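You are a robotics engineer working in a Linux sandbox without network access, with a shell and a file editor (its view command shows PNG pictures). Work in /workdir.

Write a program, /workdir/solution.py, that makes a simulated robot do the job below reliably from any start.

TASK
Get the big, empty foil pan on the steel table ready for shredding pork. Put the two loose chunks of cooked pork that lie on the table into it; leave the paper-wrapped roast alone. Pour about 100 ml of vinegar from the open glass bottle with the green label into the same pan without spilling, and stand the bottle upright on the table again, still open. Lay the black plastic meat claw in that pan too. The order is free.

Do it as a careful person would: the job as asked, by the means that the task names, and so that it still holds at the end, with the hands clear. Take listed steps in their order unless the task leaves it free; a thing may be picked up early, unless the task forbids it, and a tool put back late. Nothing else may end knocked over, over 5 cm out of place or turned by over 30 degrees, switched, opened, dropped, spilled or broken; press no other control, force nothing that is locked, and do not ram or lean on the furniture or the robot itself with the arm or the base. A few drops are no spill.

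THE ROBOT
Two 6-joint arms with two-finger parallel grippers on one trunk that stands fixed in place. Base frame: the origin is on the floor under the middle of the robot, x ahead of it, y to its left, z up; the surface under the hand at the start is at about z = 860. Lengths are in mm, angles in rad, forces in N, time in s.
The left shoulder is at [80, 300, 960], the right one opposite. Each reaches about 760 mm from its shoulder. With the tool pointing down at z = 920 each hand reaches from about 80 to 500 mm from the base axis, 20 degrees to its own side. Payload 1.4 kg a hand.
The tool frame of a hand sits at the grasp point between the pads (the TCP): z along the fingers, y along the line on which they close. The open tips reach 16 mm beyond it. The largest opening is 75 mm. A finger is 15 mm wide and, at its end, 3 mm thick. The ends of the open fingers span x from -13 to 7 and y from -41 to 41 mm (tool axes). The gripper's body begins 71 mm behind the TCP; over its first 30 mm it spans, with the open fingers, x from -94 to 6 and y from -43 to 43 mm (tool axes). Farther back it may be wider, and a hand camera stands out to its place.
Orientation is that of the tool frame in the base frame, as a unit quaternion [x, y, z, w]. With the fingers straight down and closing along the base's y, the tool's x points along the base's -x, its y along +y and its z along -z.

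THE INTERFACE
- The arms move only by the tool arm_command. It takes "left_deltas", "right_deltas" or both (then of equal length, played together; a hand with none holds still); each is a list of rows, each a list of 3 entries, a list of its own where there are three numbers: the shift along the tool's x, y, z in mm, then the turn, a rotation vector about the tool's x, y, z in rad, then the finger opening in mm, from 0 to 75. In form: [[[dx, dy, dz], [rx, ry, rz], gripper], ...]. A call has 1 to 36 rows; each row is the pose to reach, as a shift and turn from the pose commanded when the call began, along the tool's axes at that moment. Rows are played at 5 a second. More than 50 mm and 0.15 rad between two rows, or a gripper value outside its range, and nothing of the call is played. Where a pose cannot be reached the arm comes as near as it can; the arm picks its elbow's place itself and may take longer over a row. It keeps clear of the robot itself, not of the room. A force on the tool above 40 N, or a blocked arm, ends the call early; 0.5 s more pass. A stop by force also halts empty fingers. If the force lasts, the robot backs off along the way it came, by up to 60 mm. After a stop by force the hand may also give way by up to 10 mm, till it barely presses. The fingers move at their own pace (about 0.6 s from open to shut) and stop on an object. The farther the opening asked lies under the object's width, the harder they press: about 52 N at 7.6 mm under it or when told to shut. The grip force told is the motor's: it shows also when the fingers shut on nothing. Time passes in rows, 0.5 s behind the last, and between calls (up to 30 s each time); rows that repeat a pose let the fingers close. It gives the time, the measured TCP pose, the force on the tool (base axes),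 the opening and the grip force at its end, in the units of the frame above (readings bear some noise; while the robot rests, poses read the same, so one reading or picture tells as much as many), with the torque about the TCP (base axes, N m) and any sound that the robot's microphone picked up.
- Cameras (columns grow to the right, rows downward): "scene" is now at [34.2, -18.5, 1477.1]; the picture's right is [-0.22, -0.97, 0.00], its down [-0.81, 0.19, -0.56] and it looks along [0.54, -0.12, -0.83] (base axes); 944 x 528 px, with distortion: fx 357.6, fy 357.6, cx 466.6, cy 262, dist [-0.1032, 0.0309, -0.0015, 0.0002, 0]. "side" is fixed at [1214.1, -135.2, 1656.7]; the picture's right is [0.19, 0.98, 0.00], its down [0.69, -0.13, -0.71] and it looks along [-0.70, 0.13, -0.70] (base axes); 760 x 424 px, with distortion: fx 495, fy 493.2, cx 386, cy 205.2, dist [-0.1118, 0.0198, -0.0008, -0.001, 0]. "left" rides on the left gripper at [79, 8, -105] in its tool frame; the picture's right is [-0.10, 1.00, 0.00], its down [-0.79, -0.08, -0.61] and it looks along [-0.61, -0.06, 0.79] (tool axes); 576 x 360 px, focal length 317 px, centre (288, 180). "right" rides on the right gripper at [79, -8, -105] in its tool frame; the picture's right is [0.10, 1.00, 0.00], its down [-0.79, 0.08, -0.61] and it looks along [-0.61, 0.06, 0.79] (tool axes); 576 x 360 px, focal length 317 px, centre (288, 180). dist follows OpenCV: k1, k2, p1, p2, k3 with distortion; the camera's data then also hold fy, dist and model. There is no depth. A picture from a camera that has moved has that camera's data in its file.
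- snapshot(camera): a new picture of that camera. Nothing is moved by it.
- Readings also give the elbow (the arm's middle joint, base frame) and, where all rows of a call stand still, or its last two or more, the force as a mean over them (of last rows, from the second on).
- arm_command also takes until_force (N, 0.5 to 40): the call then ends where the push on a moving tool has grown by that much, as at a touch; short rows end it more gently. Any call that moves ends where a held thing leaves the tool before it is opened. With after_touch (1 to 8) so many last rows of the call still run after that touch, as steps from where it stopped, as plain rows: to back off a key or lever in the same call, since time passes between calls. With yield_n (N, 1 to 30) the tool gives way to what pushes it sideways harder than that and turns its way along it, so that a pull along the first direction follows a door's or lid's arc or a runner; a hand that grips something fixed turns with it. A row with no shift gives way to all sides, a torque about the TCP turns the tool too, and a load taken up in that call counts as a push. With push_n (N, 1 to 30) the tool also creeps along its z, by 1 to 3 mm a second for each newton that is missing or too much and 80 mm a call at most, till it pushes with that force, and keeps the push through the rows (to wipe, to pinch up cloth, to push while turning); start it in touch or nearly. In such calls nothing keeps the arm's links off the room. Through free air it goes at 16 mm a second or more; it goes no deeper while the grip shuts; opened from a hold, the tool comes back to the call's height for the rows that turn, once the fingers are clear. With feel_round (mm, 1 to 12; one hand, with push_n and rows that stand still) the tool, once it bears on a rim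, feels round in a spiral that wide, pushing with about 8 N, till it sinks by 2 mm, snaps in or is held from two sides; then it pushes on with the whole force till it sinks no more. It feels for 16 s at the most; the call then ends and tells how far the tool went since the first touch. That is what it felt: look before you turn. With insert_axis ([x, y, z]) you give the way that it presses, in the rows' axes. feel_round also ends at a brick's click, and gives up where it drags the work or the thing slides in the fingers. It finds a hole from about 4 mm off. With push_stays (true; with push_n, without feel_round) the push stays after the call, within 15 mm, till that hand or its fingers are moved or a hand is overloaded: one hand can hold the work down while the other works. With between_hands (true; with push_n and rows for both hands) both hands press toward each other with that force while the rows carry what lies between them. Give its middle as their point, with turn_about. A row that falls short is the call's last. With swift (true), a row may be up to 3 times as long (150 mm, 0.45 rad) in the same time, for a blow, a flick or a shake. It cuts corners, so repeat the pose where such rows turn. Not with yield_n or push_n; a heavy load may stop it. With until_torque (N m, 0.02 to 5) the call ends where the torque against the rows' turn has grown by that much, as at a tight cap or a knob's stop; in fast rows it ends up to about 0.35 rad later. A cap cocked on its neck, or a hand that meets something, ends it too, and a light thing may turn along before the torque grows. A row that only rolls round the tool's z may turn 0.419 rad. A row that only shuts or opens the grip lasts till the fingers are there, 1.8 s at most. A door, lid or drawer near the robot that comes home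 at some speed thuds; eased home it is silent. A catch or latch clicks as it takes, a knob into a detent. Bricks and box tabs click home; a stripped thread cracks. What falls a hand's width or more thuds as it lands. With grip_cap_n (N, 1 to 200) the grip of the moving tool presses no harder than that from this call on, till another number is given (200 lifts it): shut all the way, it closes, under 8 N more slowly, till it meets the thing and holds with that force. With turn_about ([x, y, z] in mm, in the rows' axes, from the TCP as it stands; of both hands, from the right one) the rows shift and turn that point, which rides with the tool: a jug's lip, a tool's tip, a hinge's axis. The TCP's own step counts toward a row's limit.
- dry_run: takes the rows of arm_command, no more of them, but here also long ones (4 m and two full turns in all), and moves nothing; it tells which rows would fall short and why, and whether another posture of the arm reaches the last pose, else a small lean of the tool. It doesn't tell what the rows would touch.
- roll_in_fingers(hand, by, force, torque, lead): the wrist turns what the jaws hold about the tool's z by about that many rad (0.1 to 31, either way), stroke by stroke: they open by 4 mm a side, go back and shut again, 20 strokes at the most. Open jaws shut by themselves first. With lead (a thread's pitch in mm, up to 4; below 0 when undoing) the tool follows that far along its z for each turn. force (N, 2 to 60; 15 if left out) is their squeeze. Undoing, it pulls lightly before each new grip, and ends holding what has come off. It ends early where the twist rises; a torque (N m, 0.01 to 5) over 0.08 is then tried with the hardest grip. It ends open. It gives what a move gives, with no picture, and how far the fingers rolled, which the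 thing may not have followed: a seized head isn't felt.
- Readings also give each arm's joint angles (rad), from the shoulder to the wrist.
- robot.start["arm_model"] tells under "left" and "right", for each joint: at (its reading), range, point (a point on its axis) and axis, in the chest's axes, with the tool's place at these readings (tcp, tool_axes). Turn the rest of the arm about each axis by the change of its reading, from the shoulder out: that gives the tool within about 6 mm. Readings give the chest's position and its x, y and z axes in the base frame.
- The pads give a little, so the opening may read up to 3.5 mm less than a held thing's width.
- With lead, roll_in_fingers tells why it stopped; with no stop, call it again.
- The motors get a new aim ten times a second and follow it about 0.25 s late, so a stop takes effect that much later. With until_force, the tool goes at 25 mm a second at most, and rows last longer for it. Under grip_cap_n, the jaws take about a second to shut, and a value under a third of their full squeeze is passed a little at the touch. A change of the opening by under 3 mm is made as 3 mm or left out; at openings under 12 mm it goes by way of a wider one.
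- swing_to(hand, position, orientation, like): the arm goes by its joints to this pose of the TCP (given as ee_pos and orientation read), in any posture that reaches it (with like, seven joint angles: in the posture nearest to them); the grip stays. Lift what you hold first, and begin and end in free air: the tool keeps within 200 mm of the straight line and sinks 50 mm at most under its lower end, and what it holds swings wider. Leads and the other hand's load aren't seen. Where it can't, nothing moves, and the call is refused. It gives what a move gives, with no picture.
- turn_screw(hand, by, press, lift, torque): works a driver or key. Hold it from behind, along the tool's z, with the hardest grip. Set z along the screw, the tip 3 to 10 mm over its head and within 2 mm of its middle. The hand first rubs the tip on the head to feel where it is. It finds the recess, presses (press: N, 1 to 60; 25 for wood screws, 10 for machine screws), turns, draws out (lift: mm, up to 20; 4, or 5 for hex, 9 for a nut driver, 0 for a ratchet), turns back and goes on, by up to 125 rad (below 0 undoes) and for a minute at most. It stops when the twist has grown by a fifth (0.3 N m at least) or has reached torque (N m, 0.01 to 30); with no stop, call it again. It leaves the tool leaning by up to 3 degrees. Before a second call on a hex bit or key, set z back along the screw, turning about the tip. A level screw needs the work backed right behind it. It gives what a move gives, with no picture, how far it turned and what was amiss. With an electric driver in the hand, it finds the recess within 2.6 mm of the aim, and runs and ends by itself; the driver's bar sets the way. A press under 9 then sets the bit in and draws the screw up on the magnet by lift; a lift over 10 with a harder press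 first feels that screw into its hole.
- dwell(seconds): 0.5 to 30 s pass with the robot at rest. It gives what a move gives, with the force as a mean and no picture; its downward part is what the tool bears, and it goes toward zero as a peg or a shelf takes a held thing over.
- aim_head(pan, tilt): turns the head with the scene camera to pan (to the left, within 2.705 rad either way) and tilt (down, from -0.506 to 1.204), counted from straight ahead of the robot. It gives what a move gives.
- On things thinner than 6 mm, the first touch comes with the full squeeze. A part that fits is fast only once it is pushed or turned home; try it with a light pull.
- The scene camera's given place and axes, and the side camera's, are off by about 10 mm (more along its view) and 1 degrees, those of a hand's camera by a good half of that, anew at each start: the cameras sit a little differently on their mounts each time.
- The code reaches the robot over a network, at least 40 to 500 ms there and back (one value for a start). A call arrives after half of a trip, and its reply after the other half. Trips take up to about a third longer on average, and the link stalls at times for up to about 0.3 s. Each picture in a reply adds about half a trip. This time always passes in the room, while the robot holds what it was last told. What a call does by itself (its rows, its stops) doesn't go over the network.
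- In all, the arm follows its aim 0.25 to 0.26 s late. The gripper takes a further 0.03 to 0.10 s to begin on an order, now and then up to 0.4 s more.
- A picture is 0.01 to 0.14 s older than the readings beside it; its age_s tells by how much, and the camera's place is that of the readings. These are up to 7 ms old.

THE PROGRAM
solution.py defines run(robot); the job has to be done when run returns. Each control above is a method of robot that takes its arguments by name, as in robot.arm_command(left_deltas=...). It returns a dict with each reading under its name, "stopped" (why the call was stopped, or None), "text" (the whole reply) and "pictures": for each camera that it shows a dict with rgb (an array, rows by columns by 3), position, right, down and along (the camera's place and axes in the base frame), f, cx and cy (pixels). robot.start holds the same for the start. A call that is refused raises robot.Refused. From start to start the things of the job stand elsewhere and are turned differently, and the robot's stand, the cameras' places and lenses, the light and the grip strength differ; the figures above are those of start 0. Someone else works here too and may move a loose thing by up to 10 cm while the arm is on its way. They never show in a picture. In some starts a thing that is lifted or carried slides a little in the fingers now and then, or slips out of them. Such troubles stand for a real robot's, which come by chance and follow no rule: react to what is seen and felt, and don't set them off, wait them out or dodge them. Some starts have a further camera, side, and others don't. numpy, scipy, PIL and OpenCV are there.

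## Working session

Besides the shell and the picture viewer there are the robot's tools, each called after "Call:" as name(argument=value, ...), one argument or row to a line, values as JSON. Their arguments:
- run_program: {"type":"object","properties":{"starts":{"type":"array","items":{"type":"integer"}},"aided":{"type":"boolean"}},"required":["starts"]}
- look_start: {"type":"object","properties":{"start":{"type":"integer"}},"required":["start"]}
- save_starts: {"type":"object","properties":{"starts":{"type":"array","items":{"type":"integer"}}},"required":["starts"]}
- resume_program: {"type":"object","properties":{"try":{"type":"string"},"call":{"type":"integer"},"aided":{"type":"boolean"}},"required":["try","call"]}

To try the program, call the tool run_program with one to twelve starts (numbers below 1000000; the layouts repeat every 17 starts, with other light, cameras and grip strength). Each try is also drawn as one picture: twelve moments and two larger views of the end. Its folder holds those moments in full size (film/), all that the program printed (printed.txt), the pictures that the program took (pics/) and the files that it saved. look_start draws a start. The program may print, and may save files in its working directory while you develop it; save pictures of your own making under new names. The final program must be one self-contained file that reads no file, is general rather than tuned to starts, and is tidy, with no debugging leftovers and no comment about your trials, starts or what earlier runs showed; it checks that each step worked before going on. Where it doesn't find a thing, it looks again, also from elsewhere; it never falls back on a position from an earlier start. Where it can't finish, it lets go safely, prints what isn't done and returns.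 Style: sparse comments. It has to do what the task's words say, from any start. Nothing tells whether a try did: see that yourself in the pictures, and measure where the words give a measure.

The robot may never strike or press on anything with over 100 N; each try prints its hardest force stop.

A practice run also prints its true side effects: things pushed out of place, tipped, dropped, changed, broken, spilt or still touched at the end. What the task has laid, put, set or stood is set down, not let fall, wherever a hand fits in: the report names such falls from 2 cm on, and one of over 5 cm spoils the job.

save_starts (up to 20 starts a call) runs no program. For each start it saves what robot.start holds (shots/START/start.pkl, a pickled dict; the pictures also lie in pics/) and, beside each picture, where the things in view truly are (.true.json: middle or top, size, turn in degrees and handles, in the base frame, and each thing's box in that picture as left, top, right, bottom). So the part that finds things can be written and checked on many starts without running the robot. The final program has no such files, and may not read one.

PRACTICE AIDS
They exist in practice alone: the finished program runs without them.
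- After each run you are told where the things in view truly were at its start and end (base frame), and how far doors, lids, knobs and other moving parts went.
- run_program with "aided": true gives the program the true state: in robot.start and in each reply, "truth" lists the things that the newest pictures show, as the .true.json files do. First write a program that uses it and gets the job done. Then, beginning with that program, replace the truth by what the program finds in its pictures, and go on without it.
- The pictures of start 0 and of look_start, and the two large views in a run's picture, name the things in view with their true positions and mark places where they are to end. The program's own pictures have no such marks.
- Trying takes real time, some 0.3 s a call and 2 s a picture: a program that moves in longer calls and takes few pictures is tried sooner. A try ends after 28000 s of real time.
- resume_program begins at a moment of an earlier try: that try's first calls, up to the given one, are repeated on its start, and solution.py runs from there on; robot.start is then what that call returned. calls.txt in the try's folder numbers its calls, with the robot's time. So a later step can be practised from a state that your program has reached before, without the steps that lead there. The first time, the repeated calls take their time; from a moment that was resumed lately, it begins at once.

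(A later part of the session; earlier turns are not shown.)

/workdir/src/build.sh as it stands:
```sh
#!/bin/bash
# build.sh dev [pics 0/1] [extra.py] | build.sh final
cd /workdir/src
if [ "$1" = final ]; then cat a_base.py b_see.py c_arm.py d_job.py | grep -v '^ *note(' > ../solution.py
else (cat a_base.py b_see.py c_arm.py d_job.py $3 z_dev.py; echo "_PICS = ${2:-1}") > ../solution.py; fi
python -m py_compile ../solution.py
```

```bash
cd /workdir/src; cat b_see.py
```

```text
# ---------------------------------------------------------------- seeing

# Outline of an open finger as the hand camera sees it (tool frame).
FINGER = np.array([[-60, 37.5, -58], [-38, 37.5, -25], [-10.7, 37.5, 16], [3.5, 37.5, 16], [3.5, 40, 16],
                   [2, 44, -2], [4, 50, -25], [8, 59, -48], [8, 70, -66]])


def blur(img, sigma):
    return cv2.GaussianBlur(img, (0, 0), sigma)


def ramp(x, low, high):
    return np.clip((x - low) / (high - low), 0, 1)


def sample(img, uv):
    grid = np.ascontiguousarray(uv.reshape(-1, uv.shape[-2], 2), np.float32)
    out = cv2.remap(img, grid, None, cv2.INTER_LINEAR, borderMode=cv2.BORDER_REPLICATE)
    return out.reshape(uv.shape[:-1] + img.shape[2:])


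class View:
    """A picture with its camera and its colour cues."""

    def __init__(self, picture):
        self.pos = np.array(picture['position'], float)
        self.axes = np.array([picture['right'], picture['down'], picture['along']], float)
        self.focal = np.array([picture['f'], picture.get('fy', picture['f'])])
        self.centre = np.array([picture['cx'], picture['cy']])
        self.dist = np.array(picture.get('dist', np.zeros(5)), float)
        rgb = blur(np.asarray(picture['rgb'], np.float32), .6) + 8
        plain = rgb[(rgb.min(2) > 60) & (rgb.max(2) < 245)]
        if len(plain):
            rgb /= np.median(plain / plain.mean(1, keepdims=True), 0)
            rgb *= 140 / np.median(plain)
        self.log = np.log(rgb)
        r, g, b = np.moveaxis(self.log, 2, 0)
        self.grey = (r + g + b) / 3
        self.green = ramp(np.minimum(g - r, 2 * (g - b)), .08, .3)
        self.brown = ramp(r - b, .1, .22) * ramp(g - b, .01, .05) * ramp(r - g, .03, .08)
        self.free = np.ones(r.shape, np.float32)
        self.free[[0, -1]] = self.free[:, [0, -1]] = 0

    def pixels(self, points):
        c = (np.asarray(points, float) - self.pos) @ self.axes.T
        x, y = np.moveaxis(c[..., :2] / np.maximum(c[..., 2:], 1), -1, 0)
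        r = np.minimum(x * x + y * y, 4)
        k1, k2, p1, p2, k3 = self.dist
        return np.stack([x * k + 2 * p1 * x * y + p2 * (r + 2 * x * x),
                         y * k + 2 * p2 * x * y + p1 * (r + 2 * y * y)], -1) * self.focal + self.centre

    def hide_fingers(self, p, R, opening):
        hidden = np.zeros(self.free.shape, np.uint8)
        bases = []
        for sign in (1, -1):
            uv = self.pixels(p + (FINGER + [0, opening / 2 - 37.5, 0]) * [1, sign, 1] @ R.T)
            cv2.fillPoly(hidden, [np.r_[uv, [uv[-1] + [0, 300], uv[0] + [0, 300]]].astype(np.int32)], 1)
            bases.append(uv[-2, 1])
        hidden[int(max(bases)):] = 1
        self.free[cv2.dilate(hidden, np.ones((7, 7), np.uint8)) > 0] = 0


def camera_shift(view, grey, p, R):
    """Where a hand camera sits on its mount (tool frame), from the outline of the open fingers."""
    outline = path(FINGER[1:7], 50)

    def score(shift):
        total = 0
        for sign in (1, -1):
            uv = view.pixels(p + (outline * [1, sign, 1] - shift[:, None]) @ R.T)
            step = np.gradient(uv, axis=1)
            normal = sign * step[..., ::-1] * [1, -1] / np.linalg.norm(step, axis=-1, keepdims=True)
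            for k in (1.5, 5):
                total += np.clip(sample(grey, uv + k * normal) - sample(grey, uv - k * normal), -.5, .5).mean(1)
        return total / 2

    shift, fit = climb(score, [0, 0, 0], [6, 6, 6], 12)
    return shift if fit > .6 else np.zeros(3)


def crust_shape(x, y):
    return box(x, y, 21, 25, 6) < 0


def claw_shape(x, y):
    """The origin is in the middle of the handle bar, and the tines point along x."""
    loop = (np.abs(box(x - 50, y, 50, 49, 17)) < 11) & (x < 48)
    tines = (x > 50) & (np.abs(y) < 55) & (np.abs(y % 18.4 - 9.2) < np.minimum(6, (111 - x) / 5))
    return loop | tines | (box(x - 47, y, 7, 53) < 0)


class Chart:
    """A picture laid out on level planes over a patch of the table."""

    def __init__(self, view, centre, reach, margin, res):
        self.view, self.res, self.pad = view, res, int(margin / res)
        self.grid = np.stack(np.meshgrid(*[c + res * np.arange(-n, n + 1) for c, n in zip(
            centre, (np.ones(2) * reach / res).astype(int) + self.pad)], indexing='ij'), -1)
        self.spots = self.grid[self.pad:-self.pad, self.pad:-self.pad]
        self.local = np.stack(np.meshgrid(*[res * np.arange(-self.pad, self.pad + 1)] * 2, indexing='ij'), -1)

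    def layer(self, img, height):
        uv = self.view.pixels(np.dstack([self.grid, np.full(self.grid.shape[:2], TABLE + height)]))
        return sample(img, uv), sample(self.view.free, uv)

    def share(self, img, height, radius):
        """The mean of a cue over a disc round each spot."""
        values, free = self.layer(img, height)
        disc = (np.linalg.norm(self.local, axis=2) < radius).astype(np.float32)
        return cv2.matchTemplate(values * free, disc / disc.sum(), cv2.TM_CCORR)

    def match(self, img, height, shape, yaws, width, contrast):
        """How well a shape that is lower in img than its surroundings fits at each spot, and at which yaw."""
        values, free = self.layer(img, height)
        sigma = width / self.res
        around = blur(values * free, sigma) / (blur(free, sigma) + 1e-4)
        edges = np.tanh((around - values) / contrast) * free
        scores = []
        for yaw in yaws:
            mask = shape(*np.moveaxis(self.local @ spin(yaw)[:2, :2], 2, 0)).astype(np.float32)
            template = mask - blur(mask, sigma)
            scores.append(cv2.matchTemplate(edges, template / np.abs(template).sum(), cv2.TM_CCORR))
        return np.max(scores, 0), np.asarray(yaws, float)[np.argmax(scores, 0)]

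    def peaks(self, kind, score, yaw, least, apart):
        found, score = [], score.copy()
        while score.max() > least and len(found) < 4:
            i = np.unravel_index(score.argmax(), score.shape)
            found.append(Thing(kind, np.r_[self.spots[i], TABLE], yaw[i], float(score[i])))
            score[np.linalg.norm(self.spots - self.spots[i], axis=2) < apart] = -1
        return found


def find_pan(view, centre, reach, yaws=range(-90, 90, 4)):
    crinkle = np.log(blur(np.abs(view.grey - blur(view.grey, 1.5)), 2) + .004)
    calm = np.percentile(crinkle, 20)
    plain = cv2.dilate(np.maximum(ramp(view.grey, 4.7, 4.3), ramp(np.ptp(view.log, axis=2), .15, .3)),
                       np.ones((7, 7), np.uint8))
    foil = ramp(crinkle - calm, .2, .8) * (1 - plain)
    chart = Chart(view, centre, reach, 380, 5)
    values, free = chart.layer(foil, PAN_HEIGHT)
    scores = []
    for yaw in yaws:
        d = box(*np.moveaxis(chart.local @ spin(yaw)[:2, :2], 2, 0), *PAN_HALF + 5, 40)
        inside, outside = (d < 0) & (d > -70), (d > 0) & (d < 50)
        template = (inside / inside.sum() - outside / outside.sum()).astype(np.float32)
        scores.append(cv2.matchTemplate(values * free, template, cv2.TM_CCORR))
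    found = chart.peaks('pan', np.max(scores, 0), np.asarray(yaws)[np.argmax(scores, 0)], .3, 300)
    return [fit_rim(view, pan) for pan in found[:1]]


def fit_rim(view, pan):
    """Refine the pan's place on its bright rim, whose apparent size may be a little off."""
    t = np.linspace(-.8, .8, 25)
    edge = np.r_[np.c_[t, 0 * t + 1], np.c_[t, 0 * t - 1], np.c_[0 * t + 1, t], np.c_[0 * t - 1, t]]
    normal = np.trunc(edge)

    def score(X):
        def grey(out):
            flat = edge * PAN_HALF * (1 + X[:, None, 3:]) + out * normal
            points = np.pad(flat, ((0, 0), (0, 0), (0, 1))) @ spin(pan.yaw + X[:, 2]).mT
            return sample(view.grey, view.pixels(points + pan.at + PAN_HEIGHT * UP + X[:, None, :3] * [1, 1, 0]))
        rim = (grey(-3) + grey(-7)) / 2
        ridge = sum(np.clip(rim - grey(out), -.15, .25).mean(1) for out in (5, 12, -18))
        return ridge - 6 * np.sum(X[:, 3:] ** 2, 1)

    X = climb(score, np.zeros(5), [15, 10, 2, .04, .025], 12, 1200)[0]
    return pan._replace(at=pan.at + X[:3] * [1, 1, 0], yaw=pan.yaw + X[2])


def find_pork(view, centre, reach, res):
    chart = Chart(view, centre, reach, 100, res)
    crust, yaw = chart.match(view.log[..., 0] + .4 * blur(view.brown, 2), PORK_HEIGHT - 3, crust_shape,
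                             range(-90, 90, 6), 10, .25)
    meat = ramp(chart.share(view.brown, 20, 32), .05, .25) * ramp(chart.share(view.brown, 20, 100), .4, .25)
    return chart.peaks('pork', crust * meat, yaw, .2, 45)


def find_claw(view, centre, reach, res, yaws=range(-180, 180, 6)):
    chart = Chart(view, centre, reach, 140, res)
    return chart.peaks('claw', *chart.match(view.grey, CLAW_BAR + 2, claw_shape, yaws, 10, .2), .2, 100)


def find_bottle(view, centre, reach):
    chart = Chart(view, centre, reach, 80, 3)
    label = np.min([chart.share(view.green, height, 30) for height in (35, 70, 105)], 0)
    ring = chart.share(view.green, BOTTLE_RING, 20)
    halo = chart.share(view.green, BOTTLE_RING, 75) * (75 / 20) ** 2 - ring
    score = ramp(label, 0, .25) * (.3 + ramp(ring, 0, .4)) * ramp(halo, .8, .3)
    return chart.peaks('bottle', score, 0 * score, .35, 100)


def fit_bottle(view, guess, reach):
    """The bottle's foot and axis from its two sides and its label's upper edge, as a hand camera sees them."""
    ahead = unit((guess - view.pos) * [1, 1, 0])
    across = np.cross(UP, ahead)
    heights = np.linspace(30, 88, 12)[:, None]
    turns = np.linspace(0, 2 * np.pi, 48, endpoint=False)[:, None]
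    hoop = BOTTLE_RADIUS * (np.sin(turns) * across + np.cos(turns) * ahead)
    usual = np.median(view.grey[view.free > 0])
    body = np.max([ramp(np.ptp(view.log, axis=2), .2, .35), ramp(usual - view.grey, .45, .8),
                   ramp(view.grey - usual, .15, .3)], 0)
    ring = blur(view.green, 2.5)
    radius = BOTTLE_RADIUS - 1.7

    def pose(X):
        axis = UP + X[:, 2:3] * across + X[:, 3:4] * ahead
        return guess + X[:, :1] * across + X[:, 1:2] * ahead + 70 * (UP - axis) + X[:, 4:] * axis, axis

    def score(X):
        foot, axis = pose(X)
        spine = foot[:, None] + heights * axis[:, None]
        sight = (foot + 70 * axis - view.pos) * [1, 1, 0]
        far = np.linalg.norm(sight, axis=1, keepdims=True)
        width = np.cross(UP, sight) * radius / np.sqrt(np.maximum(far ** 2 - radius ** 2, 1))
        neck = view.pixels((foot + BOTTLE_RING * axis)[:, None] + hoop * .42)
        total = .5 * sample(ring, neck).mean(1) - 2 * X[:, 3] ** 2 - (X[:, 1] / 120) ** 2 - (X[:, 4] / 150) ** 2
        for sign in (1, -1):
            for band in (.04, .12, .3, .6):
                inner, outer = [view.pixels(spine + sign * k * width[:, None]) for k in (1 - band, 1 + band)]
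                total += ((sample(body, inner) - sample(body, outer)) * sample(view.free, outer)).mean(1) / 8
            for band in (2, 6, 14):
                edge = view.pixels((foot + (LABEL_TOP - sign * band) * axis)[:, None] + hoop)
                total += sign * sample(view.green, edge).mean(1) / 6
        return total

    fits = [climb(score, [side, 0, 0, 0, 0], [12, 15, .06, .06, 15], 14) for side in np.arange(-reach, reach + 1, 20)]
    best, fit = max(fits, key=lambda f: f[1])
    foot, axis = pose(best[None])
    return foot[0], unit(axis[0]), fit
```

```bash
cd /workdir/src; ./build.sh dev 1; ls ../runs | tail -3
```

```text
008_start7
008_start8
008_start9
```

Call:
run_program(
  starts=[0],
  aided=true,
)

```text
start 0: the program ran to its end; ended at 403 s after 218 calls; force stops 0; side effects: none; picture: runs/009_start0/film.png
truly, at the start (base frame, mm): piece of pork middle [436.0, -260.0, 885.0], turned 0.0 degrees; big foil pan middle [630.0, -10.0, 900.0], turned 0.0 degrees; piece of pork middle [432.0, -380.0, 887.0], turned 0.0 degrees; condiment bottle middle [550.0, 280.0, 976.0], turned 0.0 degrees; carving table top [800.0, 250.0, 860.0], turned 0.0 degrees; meat claw middle [632.0, -266.0, 871.0], turned 8.0 degrees; lid middle [420.0, 250.0, 869.0], turned 0.0 degrees; middle table drawer middle [511.0, 250.0, 719.0], slid to 0.0 (shut 0.0, open 380.0); right table drawer middle [511.0, -440.0, 719.0], slid to 0.0 (shut 0.0, open 380.0); kitchen scale tare button middle [614.0, -525.0, 879.0], slid to -0.0 (shut 0.0, open 2.0); kitchen scale middle [700.0, -470.0, 869.0], turned -90.0 degrees
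truly, at the end (base frame, mm): piece of pork middle [479.0, 62.0, 889.0], turned 90.0 degrees; big foil pan middle [633.0, -1.0, 900.0], turned -2.0 degrees; piece of pork middle [483.0, -44.0, 891.0], turned 103.0 degrees; condiment bottle middle [540.0, 291.0, 976.0], turned -2.0 degrees; carving table top [800.0, 250.0, 860.0], turned 0.0 degrees; meat claw middle [670.0, 23.0, 875.0], turned 28.0 degrees; lid middle [420.0, 250.0, 869.0], turned 0.0 degrees; right table drawer middle [511.0, -440.0, 719.0], slid to 0.0 (shut 0.0, open 380.0); kitchen scale tare button middle [614.0, -525.0, 879.0], slid to -0.0 (shut 0.0, open 2.0)
truly, parts that move: middle table drawer slides from 0 (shut) to 380 (open) mm: 0 at the start, 0 to 0 on the way, 0 at the end; right table drawer slides from 0 (shut) to 380 (open) mm: 0 at the start, 0 to 0 on the way, 0 at the end; kitchen scale tare button slides from 0 (shut) to 2 (open) mm: -0 at the start, -0 to -0 on the way, -0 at the end
 -7.9] r[0.8 1.1 0.3] w62.9 load0.635
#170 t288 tilted 87.699 | p[ 442.1  -24.2 1043.1] e[ 0.9 -1.   8.1] r[-0.2 -2.4  0. ] w62.9 load0.622
#172 t295 weigh 0.500 | p[ 438.6  -23.  1086. ] e[-2.6  0.2  6. ] r[-0.6 -1.  -0.4] w62.9 load0.635
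#173 t297 weigh -0.500 | p[ 441.   -22.2 1069.3] e[ -0.2   1.  -10.7] r[0.9 1.1 0.4] w62.9 load0.635
#174 t297 sip 87.699 -29.605 | p[ 441.   -22.2 1069.3] e[ -0.2   1.  -10.7] r[0.9 1.1 0.4] w62.9 load0.635
#177 t306 tilted 90.699 | p[ 442.1  -24.3 1045.8] e[ 0.9 -1.1 10.8] r[-0.3 -3.  -0.3] w62.9 load0.665
#179 t314 weigh 0.500 | p[ 438.7  -22.9 1090.4] e[-2.5  0.3 10.4] r[-1.1 -1.4 -0.9] w62.9 load0.635
#180 t316 weigh -0.500 | p[ 441.5  -21.1 1066.5] e[  0.3   2.1 -13.5] r[1.  1.5 0.5] w62.9 load0.635
#181 t316 sip 90.699 -18.731 | p[ 441.5  -21.1 1066.5] e[  0.3   2.1 -13.5] r[1.  1.5 0.5] w62.9 load0.635
#184 t325 tilted 93.699 | p[ 442.2  -23.2 1043.9] e[1.  0.  8.9] r[-0.3 -3.  -0.3] w62.6 load0.654
#186 t333 weigh 0.500 | p[ 440.8  -24.7 1090.1] e[-0.4 -1.5 10.1] r[-1.1 -1.4 -0.7] w62.6 load0.635
#187 t335 weigh -0.500 | p[ 442.4  -22.7 1069.4] e[  1.2   0.5 -10.6] r[0.6 0.9 0.3] w62.6 load0.635
#188 t335 sip 93.699 -0.678 | p[ 442.4  -22.7 1069.4] e[  1.2   0.5 -10.6] r[0.6 0.9 0.3] w62.6 load0.635
#191 t344 tilted 96.699 | p[ 443.1  -24.5 1044.2] e[ 1.9 -1.3  9.2] r[-0.5 -2.6 -0.1] w62.6 load0.636
#193 t352 weigh 0.500 | p[ 441.1  -25.3 1092.6] e[-0.1 -2.1 12.6] r[-1.4 -1.9 -0.6] w62.2 load0.635
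#194 t355 weigh -0.500 | p[ 444.1  -23.8 1077.9] e[ 2.9 -0.6 -2.1] r[-0.2 -0.3  0.1] w62.2 load0.635
#195 t355 sip 96.699 73.944 | p[ 444.1  -23.8 1077.9] e[ 2.9 -0.6 -2.1] r[-0.2 -0.3  0.1] w62.2 load0.635
#198 t364 tilted 97.568 | p[ 441.6  -24.2 1042.9] e[ 0.4 -1.   7.9] r[-0.2 -2.6 -0.3] w62.2 load0.561
#200 t372 weigh 0.500 | p[ 441.5  -24.7 1094.9] e[ 0.3 -1.5 14.9] r[-1.8 -2.  -0.7] w61.5 load0.635
#201 t374 weigh -0.500 | p[ 444.   -24.8 1078.8] e[ 2.8 -1.6 -1.2] r[-0.3 -0.2  0. ] w61.5 load0.635
#202 t374 sip 97.568 95.463 | p[ 444.   -24.8 1078.8] e[ 2.8 -1.6 -1.2] r[-0.3 -0.2  0. ] w61.5 load0.635
#206 t383 above stand  | p[552.2 273.3 995.9] e[ 0.  -1.6 -1.5] r[-0.2  0.  -0.2] w61.5 load0.540
#211 t389 stood  | p[554.1 275.  984.5] e[ 1.9  0.1 12.1] r[ 0.3 -0.7 -0.5] w61.2 load0.000
#213 t392 let go  | p[548.7 275.8 974.2] e[-3.5  0.9  1.8] r[0.2 2.5 0.3] w75.1 load0.000
#218 t403 survey [pan(635,18 y-2 s0.66) pork(498,-20 y-66 s0.46) pork(485,82 y-90 s0.31) claw(621,24 y24 s0.29) bottle(543,294 y0 s0.68)]
```

```bash
cd /workdir/runs/009_start0; cat printed.txt | cut -c1-220 | head -120
```

```text
#6 t10 survey [pan(631,10 y0 s0.71) pork(442,-348 y6 s0.41) pork(428,-228 y6 s0.38) claw(576,-237 y6 s0.40) bottle(555,285 y0 s0.66)]
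#6 t10 plans [[32.100 pork] [32.100 pork] [10.600 claw]]
#8 t15 spot pork(442,-348 y6 s0.41) [pork(446,-388 y0 s0.47) pork(432,-278 y84 s0.26)] | p[ 408.1 -351.   999.6] e[-2.3 -2.2 -0.4] r[-0.3 -0.1 -0.4] w75.1 load0.000
#13 t20 spot pork(446,-388 y0 s0.47) [pork(442,-388 y0 s0.53)] | p[ 434.7 -384.7  939.7] e[-0.8  0.3 -2.3] r[ 0.2  0.4 -0.1] w75.1 load0.000
#16 t22 spot pork(442,-388 y0 s0.53) [pork(442,-386 y0 s0.53)] | p[ 431.  -384.5  941. ] e[-0.7  0.5 -1. ] r[-0.   0.3 -0.1] w75.1 load0.000
#22 t28 down  | p[ 440.2 -386.2  886.4] e[-2.3  0.1 -3.6] r[ 0.1  0.4 -0.1] w75.1 load0.000
#24 t32 shut  | p[ 440.4 -385.6  886.2] e[-2.1  0.6 -3.8] r[0.3 0.4 0. ] w53.4 load0.000
#26 t34 lifted  | p[ 438.2 -383.7  985.6] e[ -2.2   1.9 -10.6] r[0.3 1.2 0. ] w53.4 load0.120
#28 t35 pan [pan(632,10 y0 s0.73)]
#28 t35 release 21.609 60 0 [479.8  -39.89 886.2 ]
#35 t49 placed  | p[479.9 -39.8 893.1] e[0.1 0.1 4.9] r[-0.1 -0.1  0.1] w53.4 load0.060
#37 t51 open  | p[481.1 -39.6 893. ] e[1.3 0.3 4.8] r[ 0.2 -0.2  0.1] w71.1 load0.060
#41 t62 survey [pan(631,10 y0 s0.69) pork(495,-30 y-66 s0.46) pork(428,-228 y6 s0.37) claw(576,-237 y6 s0.39) bottle(555,285 y0 s0.67)]
#41 t62 plans [[32.200 pork] [10.600 claw]]
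#43 t67 spot pork(428,-228 y6 s0.37) [pork(429,-261 y0 s0.35)] | p[ 396.1 -232.3 1001.4] e[ 0.6 -0.6  1.4] r[-0.3 -0.3 -0.5] w75.1 load0.000
#46 t70 spot pork(429,-261 y0 s0.35) [pork(426,-264 y0 s0.34)] | p[ 417.6 -263.2  941.4] e[-0.1 -1.  -0.6] r[ 0.1 -0.1 -0.1] w75.1 load0.000
#51 t74 spot pork(426,-264 y0 s0.34) [pork(426,-262 y0 s0.33)] | p[ 415.  -265.4  940.4] e[-0.2 -0.7 -1.6] r[-0.   0.1 -0.2] w75.1 load0.000
#57 t81 down  | p[ 424.  -262.6  888.3] e[-2.2 -0.1 -1.7] r[ 0.1 -0.1  0.1] w75.1 load0.000
#59 t84 shut  | p[ 424.  -262.8  887.9] e[-2.2 -0.3 -2.1] r[ 0.1 -0.1  0.1] w54.7 load0.000
#61 t87 lifted  | p[ 422.8 -262.3  987.6] e[ -1.2   0.5 -10.3] r[-0.1  1.4  0.1] w52.0 load0.120
#63 t88 pan [pan(631,10 y0 s0.70)]
#63 t88 release 21.859 60 14 [478.97  58.18 897.49]
#67 t98 placed  | p[478.3  61.3 912.4] e[-0.7  3.1 12.9] r[ 1.  -0.9 -0.1] w53.0 load0.060
#69 t101 open  | p[478.4  60.7 913.2] e[-0.6  2.5 13.7] r[ 1.  -0.9 -0.2] w71.1 load0.060
#73 t112 survey [pan(635,19 y-2 s0.69) pork(498,-20 y-66 s0.45) pork(485,82 y-90 s0.34) claw(576,-237 y6 s0.39) bottle(555,285 y0 s0.66)]
#73 t112 plans [[10.600 claw]]
#75 t118 spot claw(576,-237 y6 s0.39) [claw(592,-267 y6 s0.39)] | p[ 567.  -217.1  985.8] e[ 2.5 -1.  -0.2] r[-0.6 -0.4  0.2] w43.2 load0.000
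#78 t120 spot claw(592,-267 y6 s0.39) [claw(590,-267 y4 s0.42)] | p[ 582.5 -267.4  921.8] e[-0.3  0.8  0.8] r[-0.4 -0.1 -0. ] w43.2 load0.000
#83 t124 spot claw(590,-267 y4 s0.42) [claw(590,-267 y4 s0.41)] | p[ 580.2 -268.2  920.5] e[-0.  -0.4 -0.5] r[ 0.1 -0.3  0. ] w43.2 load0.000
#88 t130 down  | p[ 593.9 -266.7  887.8] e[ 4.1  0.3 11.8] r[ 0.5 -1.4 -0. ] w42.8 load0.000
#90 t133 shut  | p[ 591.7 -266.8  879.1] e[2.  0.2 3.1] r[ 0.7 -0.3 -0.1] w21.4 load0.000
#92 t135 lifted  | p[ 590.  -267.3  967.5] e[ -1.7  -0.5 -21.6] r[ 0.2  2.3 -0. ] w21.4 load0.120
#94 t137 pan [pan(635,18 y-2 s0.64)]
#94 t137 release 20.955 0 21 [622.5   11.96 882.66]
#101 t148 placed  | p[624.6  13.2 896.7] e[ 2.1  1.2 12. ] r[ 0.2 -1.1  0.1] w21.1 load0.060
#103 t150 open  | p[625.2  13.9 901.1] e[ 2.7  1.9 16.4] r[ 0.5 -1.4  0.1] w39.1 load0.060
#107 t159 survey [pan(635,19 y-2 s0.68) pork(498,-20 y-66 s0.45) pork(488,82 y-90 s0.33) claw(624,24 y24 s0.32) bottle(555,285 y0 s0.68)]
#107 t159 plans []
#111 t168 bottle [554.45 278.41 870.82] [-0.02 -0.    1.  ] 1.048 | p[ 455.6  409.7 1004.5] e[-0.3 -0.9 -0.5] r[-0.   0.2 -0. ] w75.1 load0.000
#113 t170 bottle [551.61 276.79 882.62] [-0.04  0.    1.  ] 0.895 | p[484.7 365.7 981.8] e[-0.5  1.8  1. ] r[0.1 0.1 0.3] w75.1 load0.000
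#118 t175 bottle [547.8  280.84 878.51] [-0.05  0.02  1.  ] 0.839 | p[512.1 323.8 978.6] e[ 0.9 -0.1  1. ] r[ 0.2 -0.3 -0. ] w75.1 load0.000
#122 t178 bottle [548.24 280.56 877.58] [-0.04  0.04  1.  ] 0.867 | p[507.9 328.5 972.9] e[ 0.3  0.4 -0.6] r[-0.   0.2 -0.1] w75.1 load0.000
#127 t184 at bottle  | p[550.9 274.3 971.5] e[-0.3 -0.9 -1.1] r[ 0.3  0.1 -0.1] w75.1 load0.000
#129 t186 bottle shut  | p[552.2 274.9 972.4] e[ 1.  -0.3 -0.2] r[0.2 0.3 0.3] w63.2 load0.000
#131 t190 bottle lifted  | p[ 555.   274.7 1096.2] e[  2.8  -0.2 -11.2] r[-0.4  1.1 -0.1] w63.2 load0.620
#133 t192 pan [pan(635,19 y-2 s0.68)]
#133 t192 pour at 93.874 [574.18   0.2  860.  ] [441.23 -23.24 860.  ] -80
#135 t200 weigh 0.500 | p[ 440.6  -23.6 1090.3] e[-0.6 -0.4 10.3] r[-0.9 -1.2 -0.6] w63.2 load0.620
#136 t203 weigh -0.500 | p[ 443.4  -22.2 1067.5] e[  2.2   1.  -12.5] r[1.  1.4 0.4] w63.2 load0.620
#137 t205 weigh 0.500 | p[ 440.8  -24.  1092. ] e[-0.4 -0.8 12. ] r[-1.1 -1.6 -0.6] w63.2 load0.635
#138 t207 weigh -0.500 | p[ 442.7  -22.2 1067.6] e[  1.5   1.  -12.4] r[0.9 1.6 0.4] w63.2 load0.635
#139 t207 full 0.638 | p[ 442.7  -22.2 1067.6] e[  1.5   1.  -12.4] r[0.9 1.6 0.4] w63.2 load0.635
#142 t216 tilted 76.000 | p[ 440.9  -24.7 1044. ] e[-0.3 -1.5  9. ] r[-0.3 -2.7 -0.1] w63.2 load0.635
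#144 t223 weigh 0.500 | p[ 441.2  -23.5 1089.1] e[-0.  -0.3  9.1] r[-1.1 -1.1 -0.6] w63.2 load0.635
#145 t225 weigh -0.500 | p[ 442.9  -21.7 1066. ] e[  1.7   1.5 -14. ] r[0.9 1.6 0.4] w63.2 load0.635
#146 t225 sip 76.000 -31.159 | p[ 442.9  -21.7 1066. ] e[  1.7   1.5 -14. ] r[0.9 1.6 0.4] w63.2 load0.635
#149 t233 tilted 79.000 | p[ 443.2  -23.9 1046. ] e[ 2.  -0.7 11. ] r[-0.4 -3.2 -0.1] w63.2 load0.666
#151 t240 weigh 0.500 | p[ 441.3  -24.3 1092.1] e[ 0.1 -1.1 12.1] r[-1.1 -1.4 -0.5] w63.2 load0.635
#152 t243 weigh -0.500 | p[ 442.8  -21.9 1069.8] e[  1.6   1.3 -10.2] r[0.7 1.4 0.3] w63.2 load0.635
#153 t243 sip 79.000 15.916 | p[ 442.8  -21.9 1069.8] e[  1.6   1.3 -10.2] r[0.7 1.4 0.3] w63.2 load0.635
#156 t251 tilted 81.803 | p[ 442.8  -24.  1042.4] e[ 1.6 -0.8  7.4] r[-0.1 -2.9 -0. ] w63.2 load0.619
#158 t258 weigh 0.500 | p[ 440.7  -23.7 1089.8] e[-0.5 -0.5  9.8] r[-1.1 -1.3 -0.8] w63.2 load0.635
#159 t260 weigh -0.500 | p[ 443.   -22.8 1068.4] e[  1.8   0.4 -11.6] r[0.9 1.1 0.5] w62.9 load0.635
#160 t260 sip 81.803 -9.620 | p[ 443.   -22.8 1068.4] e[  1.8   0.4 -11.6] r[0.9 1.1 0.5] w62.9 load0.635
#163 t269 tilted 84.803 | p[ 443.   -23.6 1043. ] e[ 1.8 -0.4  8. ] r[-0.2 -2.9 -0.2] w62.9 load0.645
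#165 t276 weigh 0.500 | p[ 440.3  -23.8 1089.4] e[-0.9 -0.6  9.4] r[-1.  -1.1 -0.6] w62.9 load0.635
#166 t279 weigh -0.500 | p[ 442.9  -22.2 1072.1] e[ 1.7  1.  -7.9] r[0.8 1.1 0.3] w62.9 load0.635
#167 t279 sip 84.803 13.105 | p[ 442.9  -22.2 1072.1] e[ 1.7  1.  -7.9] r[0.8 1.1 0.3] w62.9 load0.635
#170 t288 tilted 87.699 | p[ 442.1  -24.2 1043.1] e[ 0.9 -1.   8.1] r[-0.2 -2.4  0. ] w62.9 load0.622
#172 t295 weigh 0.500 | p[ 438.6  -23.  1086. ] e[-2.6  0.2  6. ] r[-0.6 -1.  -0.4] w62.9 load0.635
#173 t297 weigh -0.500 | p[ 441.   -22.2 1069.3] e[ -0.2   1.  -10.7] r[0.9 1.1 0.4] w62.9 load0.635
#174 t297 sip 87.699 -29.605 | p[ 441.   -22.2 1069.3] e[ -0.2   1.  -10.7] r[0.9 1.1 0.4] w62.9 load0.635
#177 t306 tilted 90.699 | p[ 442.1  -24.3 1045.8] e[ 0.9 -1.1 10.8] r[-0.3 -3.  -0.3] w62.9 load0.665
#179 t314 weigh 0.500 | p[ 438.7  -22.9 1090.4] e[-2.5  0.3 10.4] r[-1.1 -1.4 -0.9] w62.9 load0.635
#180 t316 weigh -0.500 | p[ 441.5  -21.1 1066.5] e[  0.3   2.1 -13.5] r[1.  1.5 0.5] w62.9 load0.635
#181 t316 sip 90.699 -18.731 | p[ 441.5  -21.1 1066.5] e[  0.3   2.1 -13.5] r[1.  1.5 0.5] w62.9 load0.635
#184 t325 tilted 93.699 | p[ 442.2  -23.2 1043.9] e[1.  0.  8.9] r[-0.3 -3.  -0.3] w62.6 load0.654
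#186 t333 weigh 0.500 | p[ 440.8  -24.7 1090.1] e[-0.4 -1.5 10.1] r[-1.1 -1.4 -0.7] w62.6 load0.635
#187 t335 weigh -0.500 | p[ 442.4  -22.7 1069.4] e[  1.2   0.5 -10.6] r[0.6 0.9 0.3] w62.6 load0.635
#188 t335 sip 93.699 -0.678 | p[ 442.4  -22.7 1069.4] e[  1.2   0.5 -10.6] r[0.6 0.9 0.3] w62.6 load0.635
#191 t344 tilted 96.699 | p[ 443.1  -24.5 1044.2] e[ 1.9 -1.3  9.2] r[-0.5 -2.6 -0.1] w62.6 load0.636
#193 t352 weigh 0.500 | p[ 441.1  -25.3 1092.6] e[-0.1 -2.1 12.6] r[-1.4 -1.9 -0.6] w62.2 load0.635
#194 t355 weigh -0.500 | p[ 444.1  -23.8 1077.9] e[ 2.9 -0.6 -2.1] r[-0.2 -0.3  0.1] w62.2 load0.635
#195 t355 sip 96.699 73.944 | p[ 444.1  -23.8 1077.9] e[ 2.9 -0.6 -2.1] r[-0.2 -0.3  0.1] w62.2 load0.635
#198 t364 tilted 97.568 | p[ 441.6  -24.2 1042.9] e[ 0.4 -1.   7.9] r[-0.2 -2.6 -0.3] w62.2 load0.561
#200 t372 weigh 0.500 | p[ 441.5  -24.7 1094.9] e[ 0.3 -1.5 14.9] r[-1.8 -2.  -0.7] w61.5 load0.635
#201 t374 weigh -0.500 | p[ 444.   -24.8 1078.8] e[ 2.8 -1.6 -1.2] r[-0.3 -0.2  0. ] w61.5 load0.635
#202 t374 sip 97.568 95.463 | p[ 444.   -24.8 1078.8] e[ 2.8 -1.6 -1.2] r[-0.3 -0.2  0. ] w61.5 load0.635
#206 t383 above stand  | p[552.2 273.3 995.9] e[ 0.  -1.6 -1.5] r[-0.2  0.  -0.2] w61.5 load0.540
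#211 t389 stood  | p[554.1 275.  984.5] e[ 1.9  0.1 12.1] r[ 0.3 -0.7 -0.5] w61.2 load0.000
#213 t392 let go  | p[548.7 275.8 974.2] e[-3.5  0.9  1.8] r[0.2 2.5 0.3] w75.1 load0.000
#218 t403 survey [pan(635,18 y-2 s0.66) pork(498,-20 y-66 s0.46) pork(485,82 y-90 s0.31) claw(621,24 y24 s0.29) bottle(543,294 y0 s0.68)]
```

View /workdir/runs/009_start0/film.png

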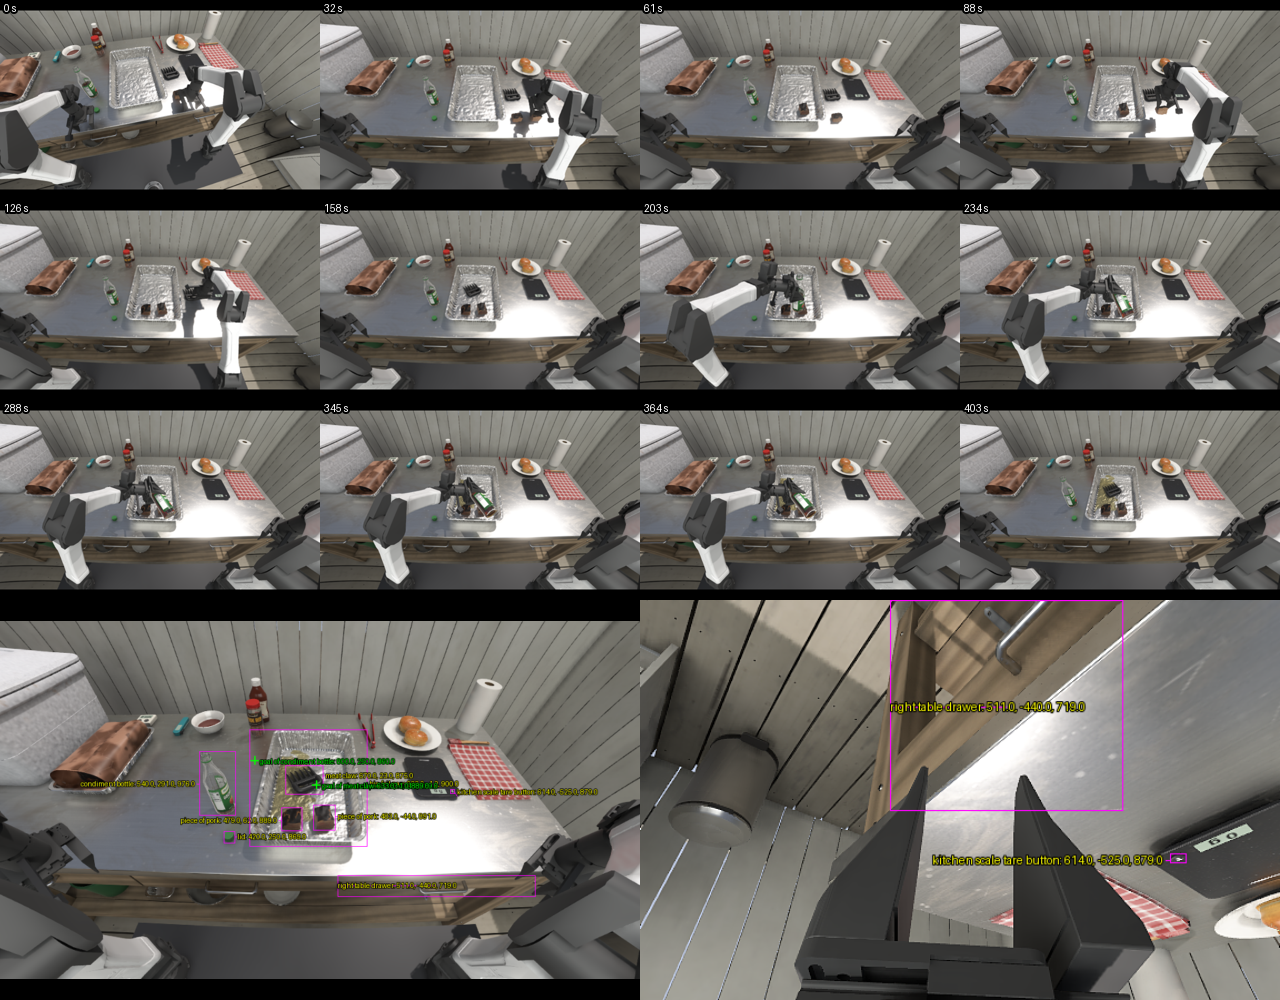

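```bash
cd /workdir/runs/009_start0; ls pics | grep png | tr '\n' ' '; cat ../../dev/mont.py; head -c 1500 calls.txt
```

```text
000_left.png 000_right.png 000_scene.png 000_side.png 002_left.png 005_right.png 007_scene.png 009_right.png 015_right.png 019_right.png 028_right.png 031_right.png 033_scene.png 042_right.png 044_right.png 049_scene.png 051_right.png 055_right.png 061_right.png 070_right.png 073_right.png 075_scene.png 080_right.png 083_right.png 088_scene.png 090_right.png 094_right.png 099_right.png 108_right.png 110_right.png 112_scene.png 120_right.png 122_right.png 127_scene.png 132_left.png 134_left.png 139_left.png 144_left.png 149_left.png 151_left.png 154_left.png 156_scene.png 163_left.png 167_scene.png 171_left.png 175_scene.png 179_left.png 183_scene.png 187_left.png 191_scene.png 195_left.png 199_scene.png 203_left.png 207_scene.png 211_left.png 215_scene.png 219_left.png 223_scene.png 227_left.png 231_scene.png 235_left.png 239_left.png 245_left.png 247_left.png 252_scene.png import sys,glob
from PIL import Image, ImageDraw
# mont.py out cols scale files...
out,cols,sc=sys.argv[1],int(sys.argv[2]),float(sys.argv[3]); fs=sys.argv[4:]
ims=[Image.open(f).convert('RGB') for f in fs]
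w=int(max(i.width for i in ims)*sc);h=int(max(i.height for i in ims)*sc)
M=Image.new('RGB',(w*cols,h*((len(ims)+cols-1)//cols)))
for k,(f,i) in enumerate(zip(fs,ims)):
    i=i.resize((int(i.width*sc),int(i.height*sc)),Image.LANCZOS); ImageDraw.Draw(i).text((3,3),f.split('/')[-1] if 'runs' not in f else f.split('/')[-3][4:]+' '+f.split('/')[-1],fill='yellow')
    M.paste(i,((k%cols)*w,(k//cols)*h))
M.save(out)
1 3.9 s arm_command
2 4.1 s snapshot
3 8.4 s arm_command
4 8.6 s snapshot
5 10.2 s aim_head
6 10.4 s snapshot
7 15.2 s arm_command
8 15.4 s snapshot
9 17.0 s arm_command
10 17.9 s arm_command
11 18.9 s arm_command
12 19.8 s arm_command
13 20.0 s snapshot
14 21.2 s arm_command
15 22.1 s arm_command
16 22.3 s snapshot
17 23.7 s arm_command
18 24.6 s arm_command
19 25.6 s arm_command
20 26.5 s arm_command
21 27.6 s arm_command
22 28.5 s arm_command
23 31.5 s arm_command
24 31.7 s snapshot
25 33.8 s arm_command
26 34.0 s snapshot
27 35.3 s aim_head
28 35.5 s snapshot
29 42.8 s arm_command
30 44.7 s arm_command
31 45.6 s arm_command
32 46.6 s arm_command
33 47.5 s arm_command
34 48.9 s arm_command
35 49.2 s snapshot
36 51.3 s arm_command
37 51.5 s snapshot
38 53.2 s arm_command
39 61.1 s arm_command
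40 62.4 s aim_head
41 62.6 s snapshot
42 67.2 s arm_command
43 67.5 s snapshot
44 69.1 s arm_command
45 70.0 s arm_command
46 70.3 s snapshot
47 71.4 s arm_command
48 72.3 s arm_command
49 73.3 s arm_command
50 74.2 s arm_command
51 74.4 s snapshot
52 75.7 s arm_command
53 76.7 s arm_command
54 77.6 s arm_command
55 78.5 s arm_command
56 79.6 s arm_command
57 80.7 s arm_command
58 83.8 s arm_command
59 84.0 s snapshot
60 86.7 s arm_command
61 87.0 s snapshot
62 88.3 s aim_head
63 88.5 s snapshot
64 95.3 s arm_command
65 97.2 s arm_command
66 98.5 s arm_command
67 98.8 s snapshot
68 101.3 s arm_command
69 101.5 s snapshot
70 103.2 s arm_command
71 110.7 s arm_command
72 111.9 s aim_head
```

```bash
cd /workdir/runs/009_start0/pics; python ../../../dev/mont.py /tmp/a.png 4 0.7 028_right.png 031_right.png 042_right.png 044_right.png 070_right.png 073_right.png 080_right.png 083_right.png 108_right.png 110_right.png 120_right.png 122_right.png;  python ../../../dev/mont.py /tmp/b.png 3 0.9 144_left.png 149_left.png 151_left.png 154_left.png 163_left.png 211_left.png 219_left.png 227_left.png 235_left.png 239_left.png 245_left.png 247_left.png
```

```text
(no output)
```

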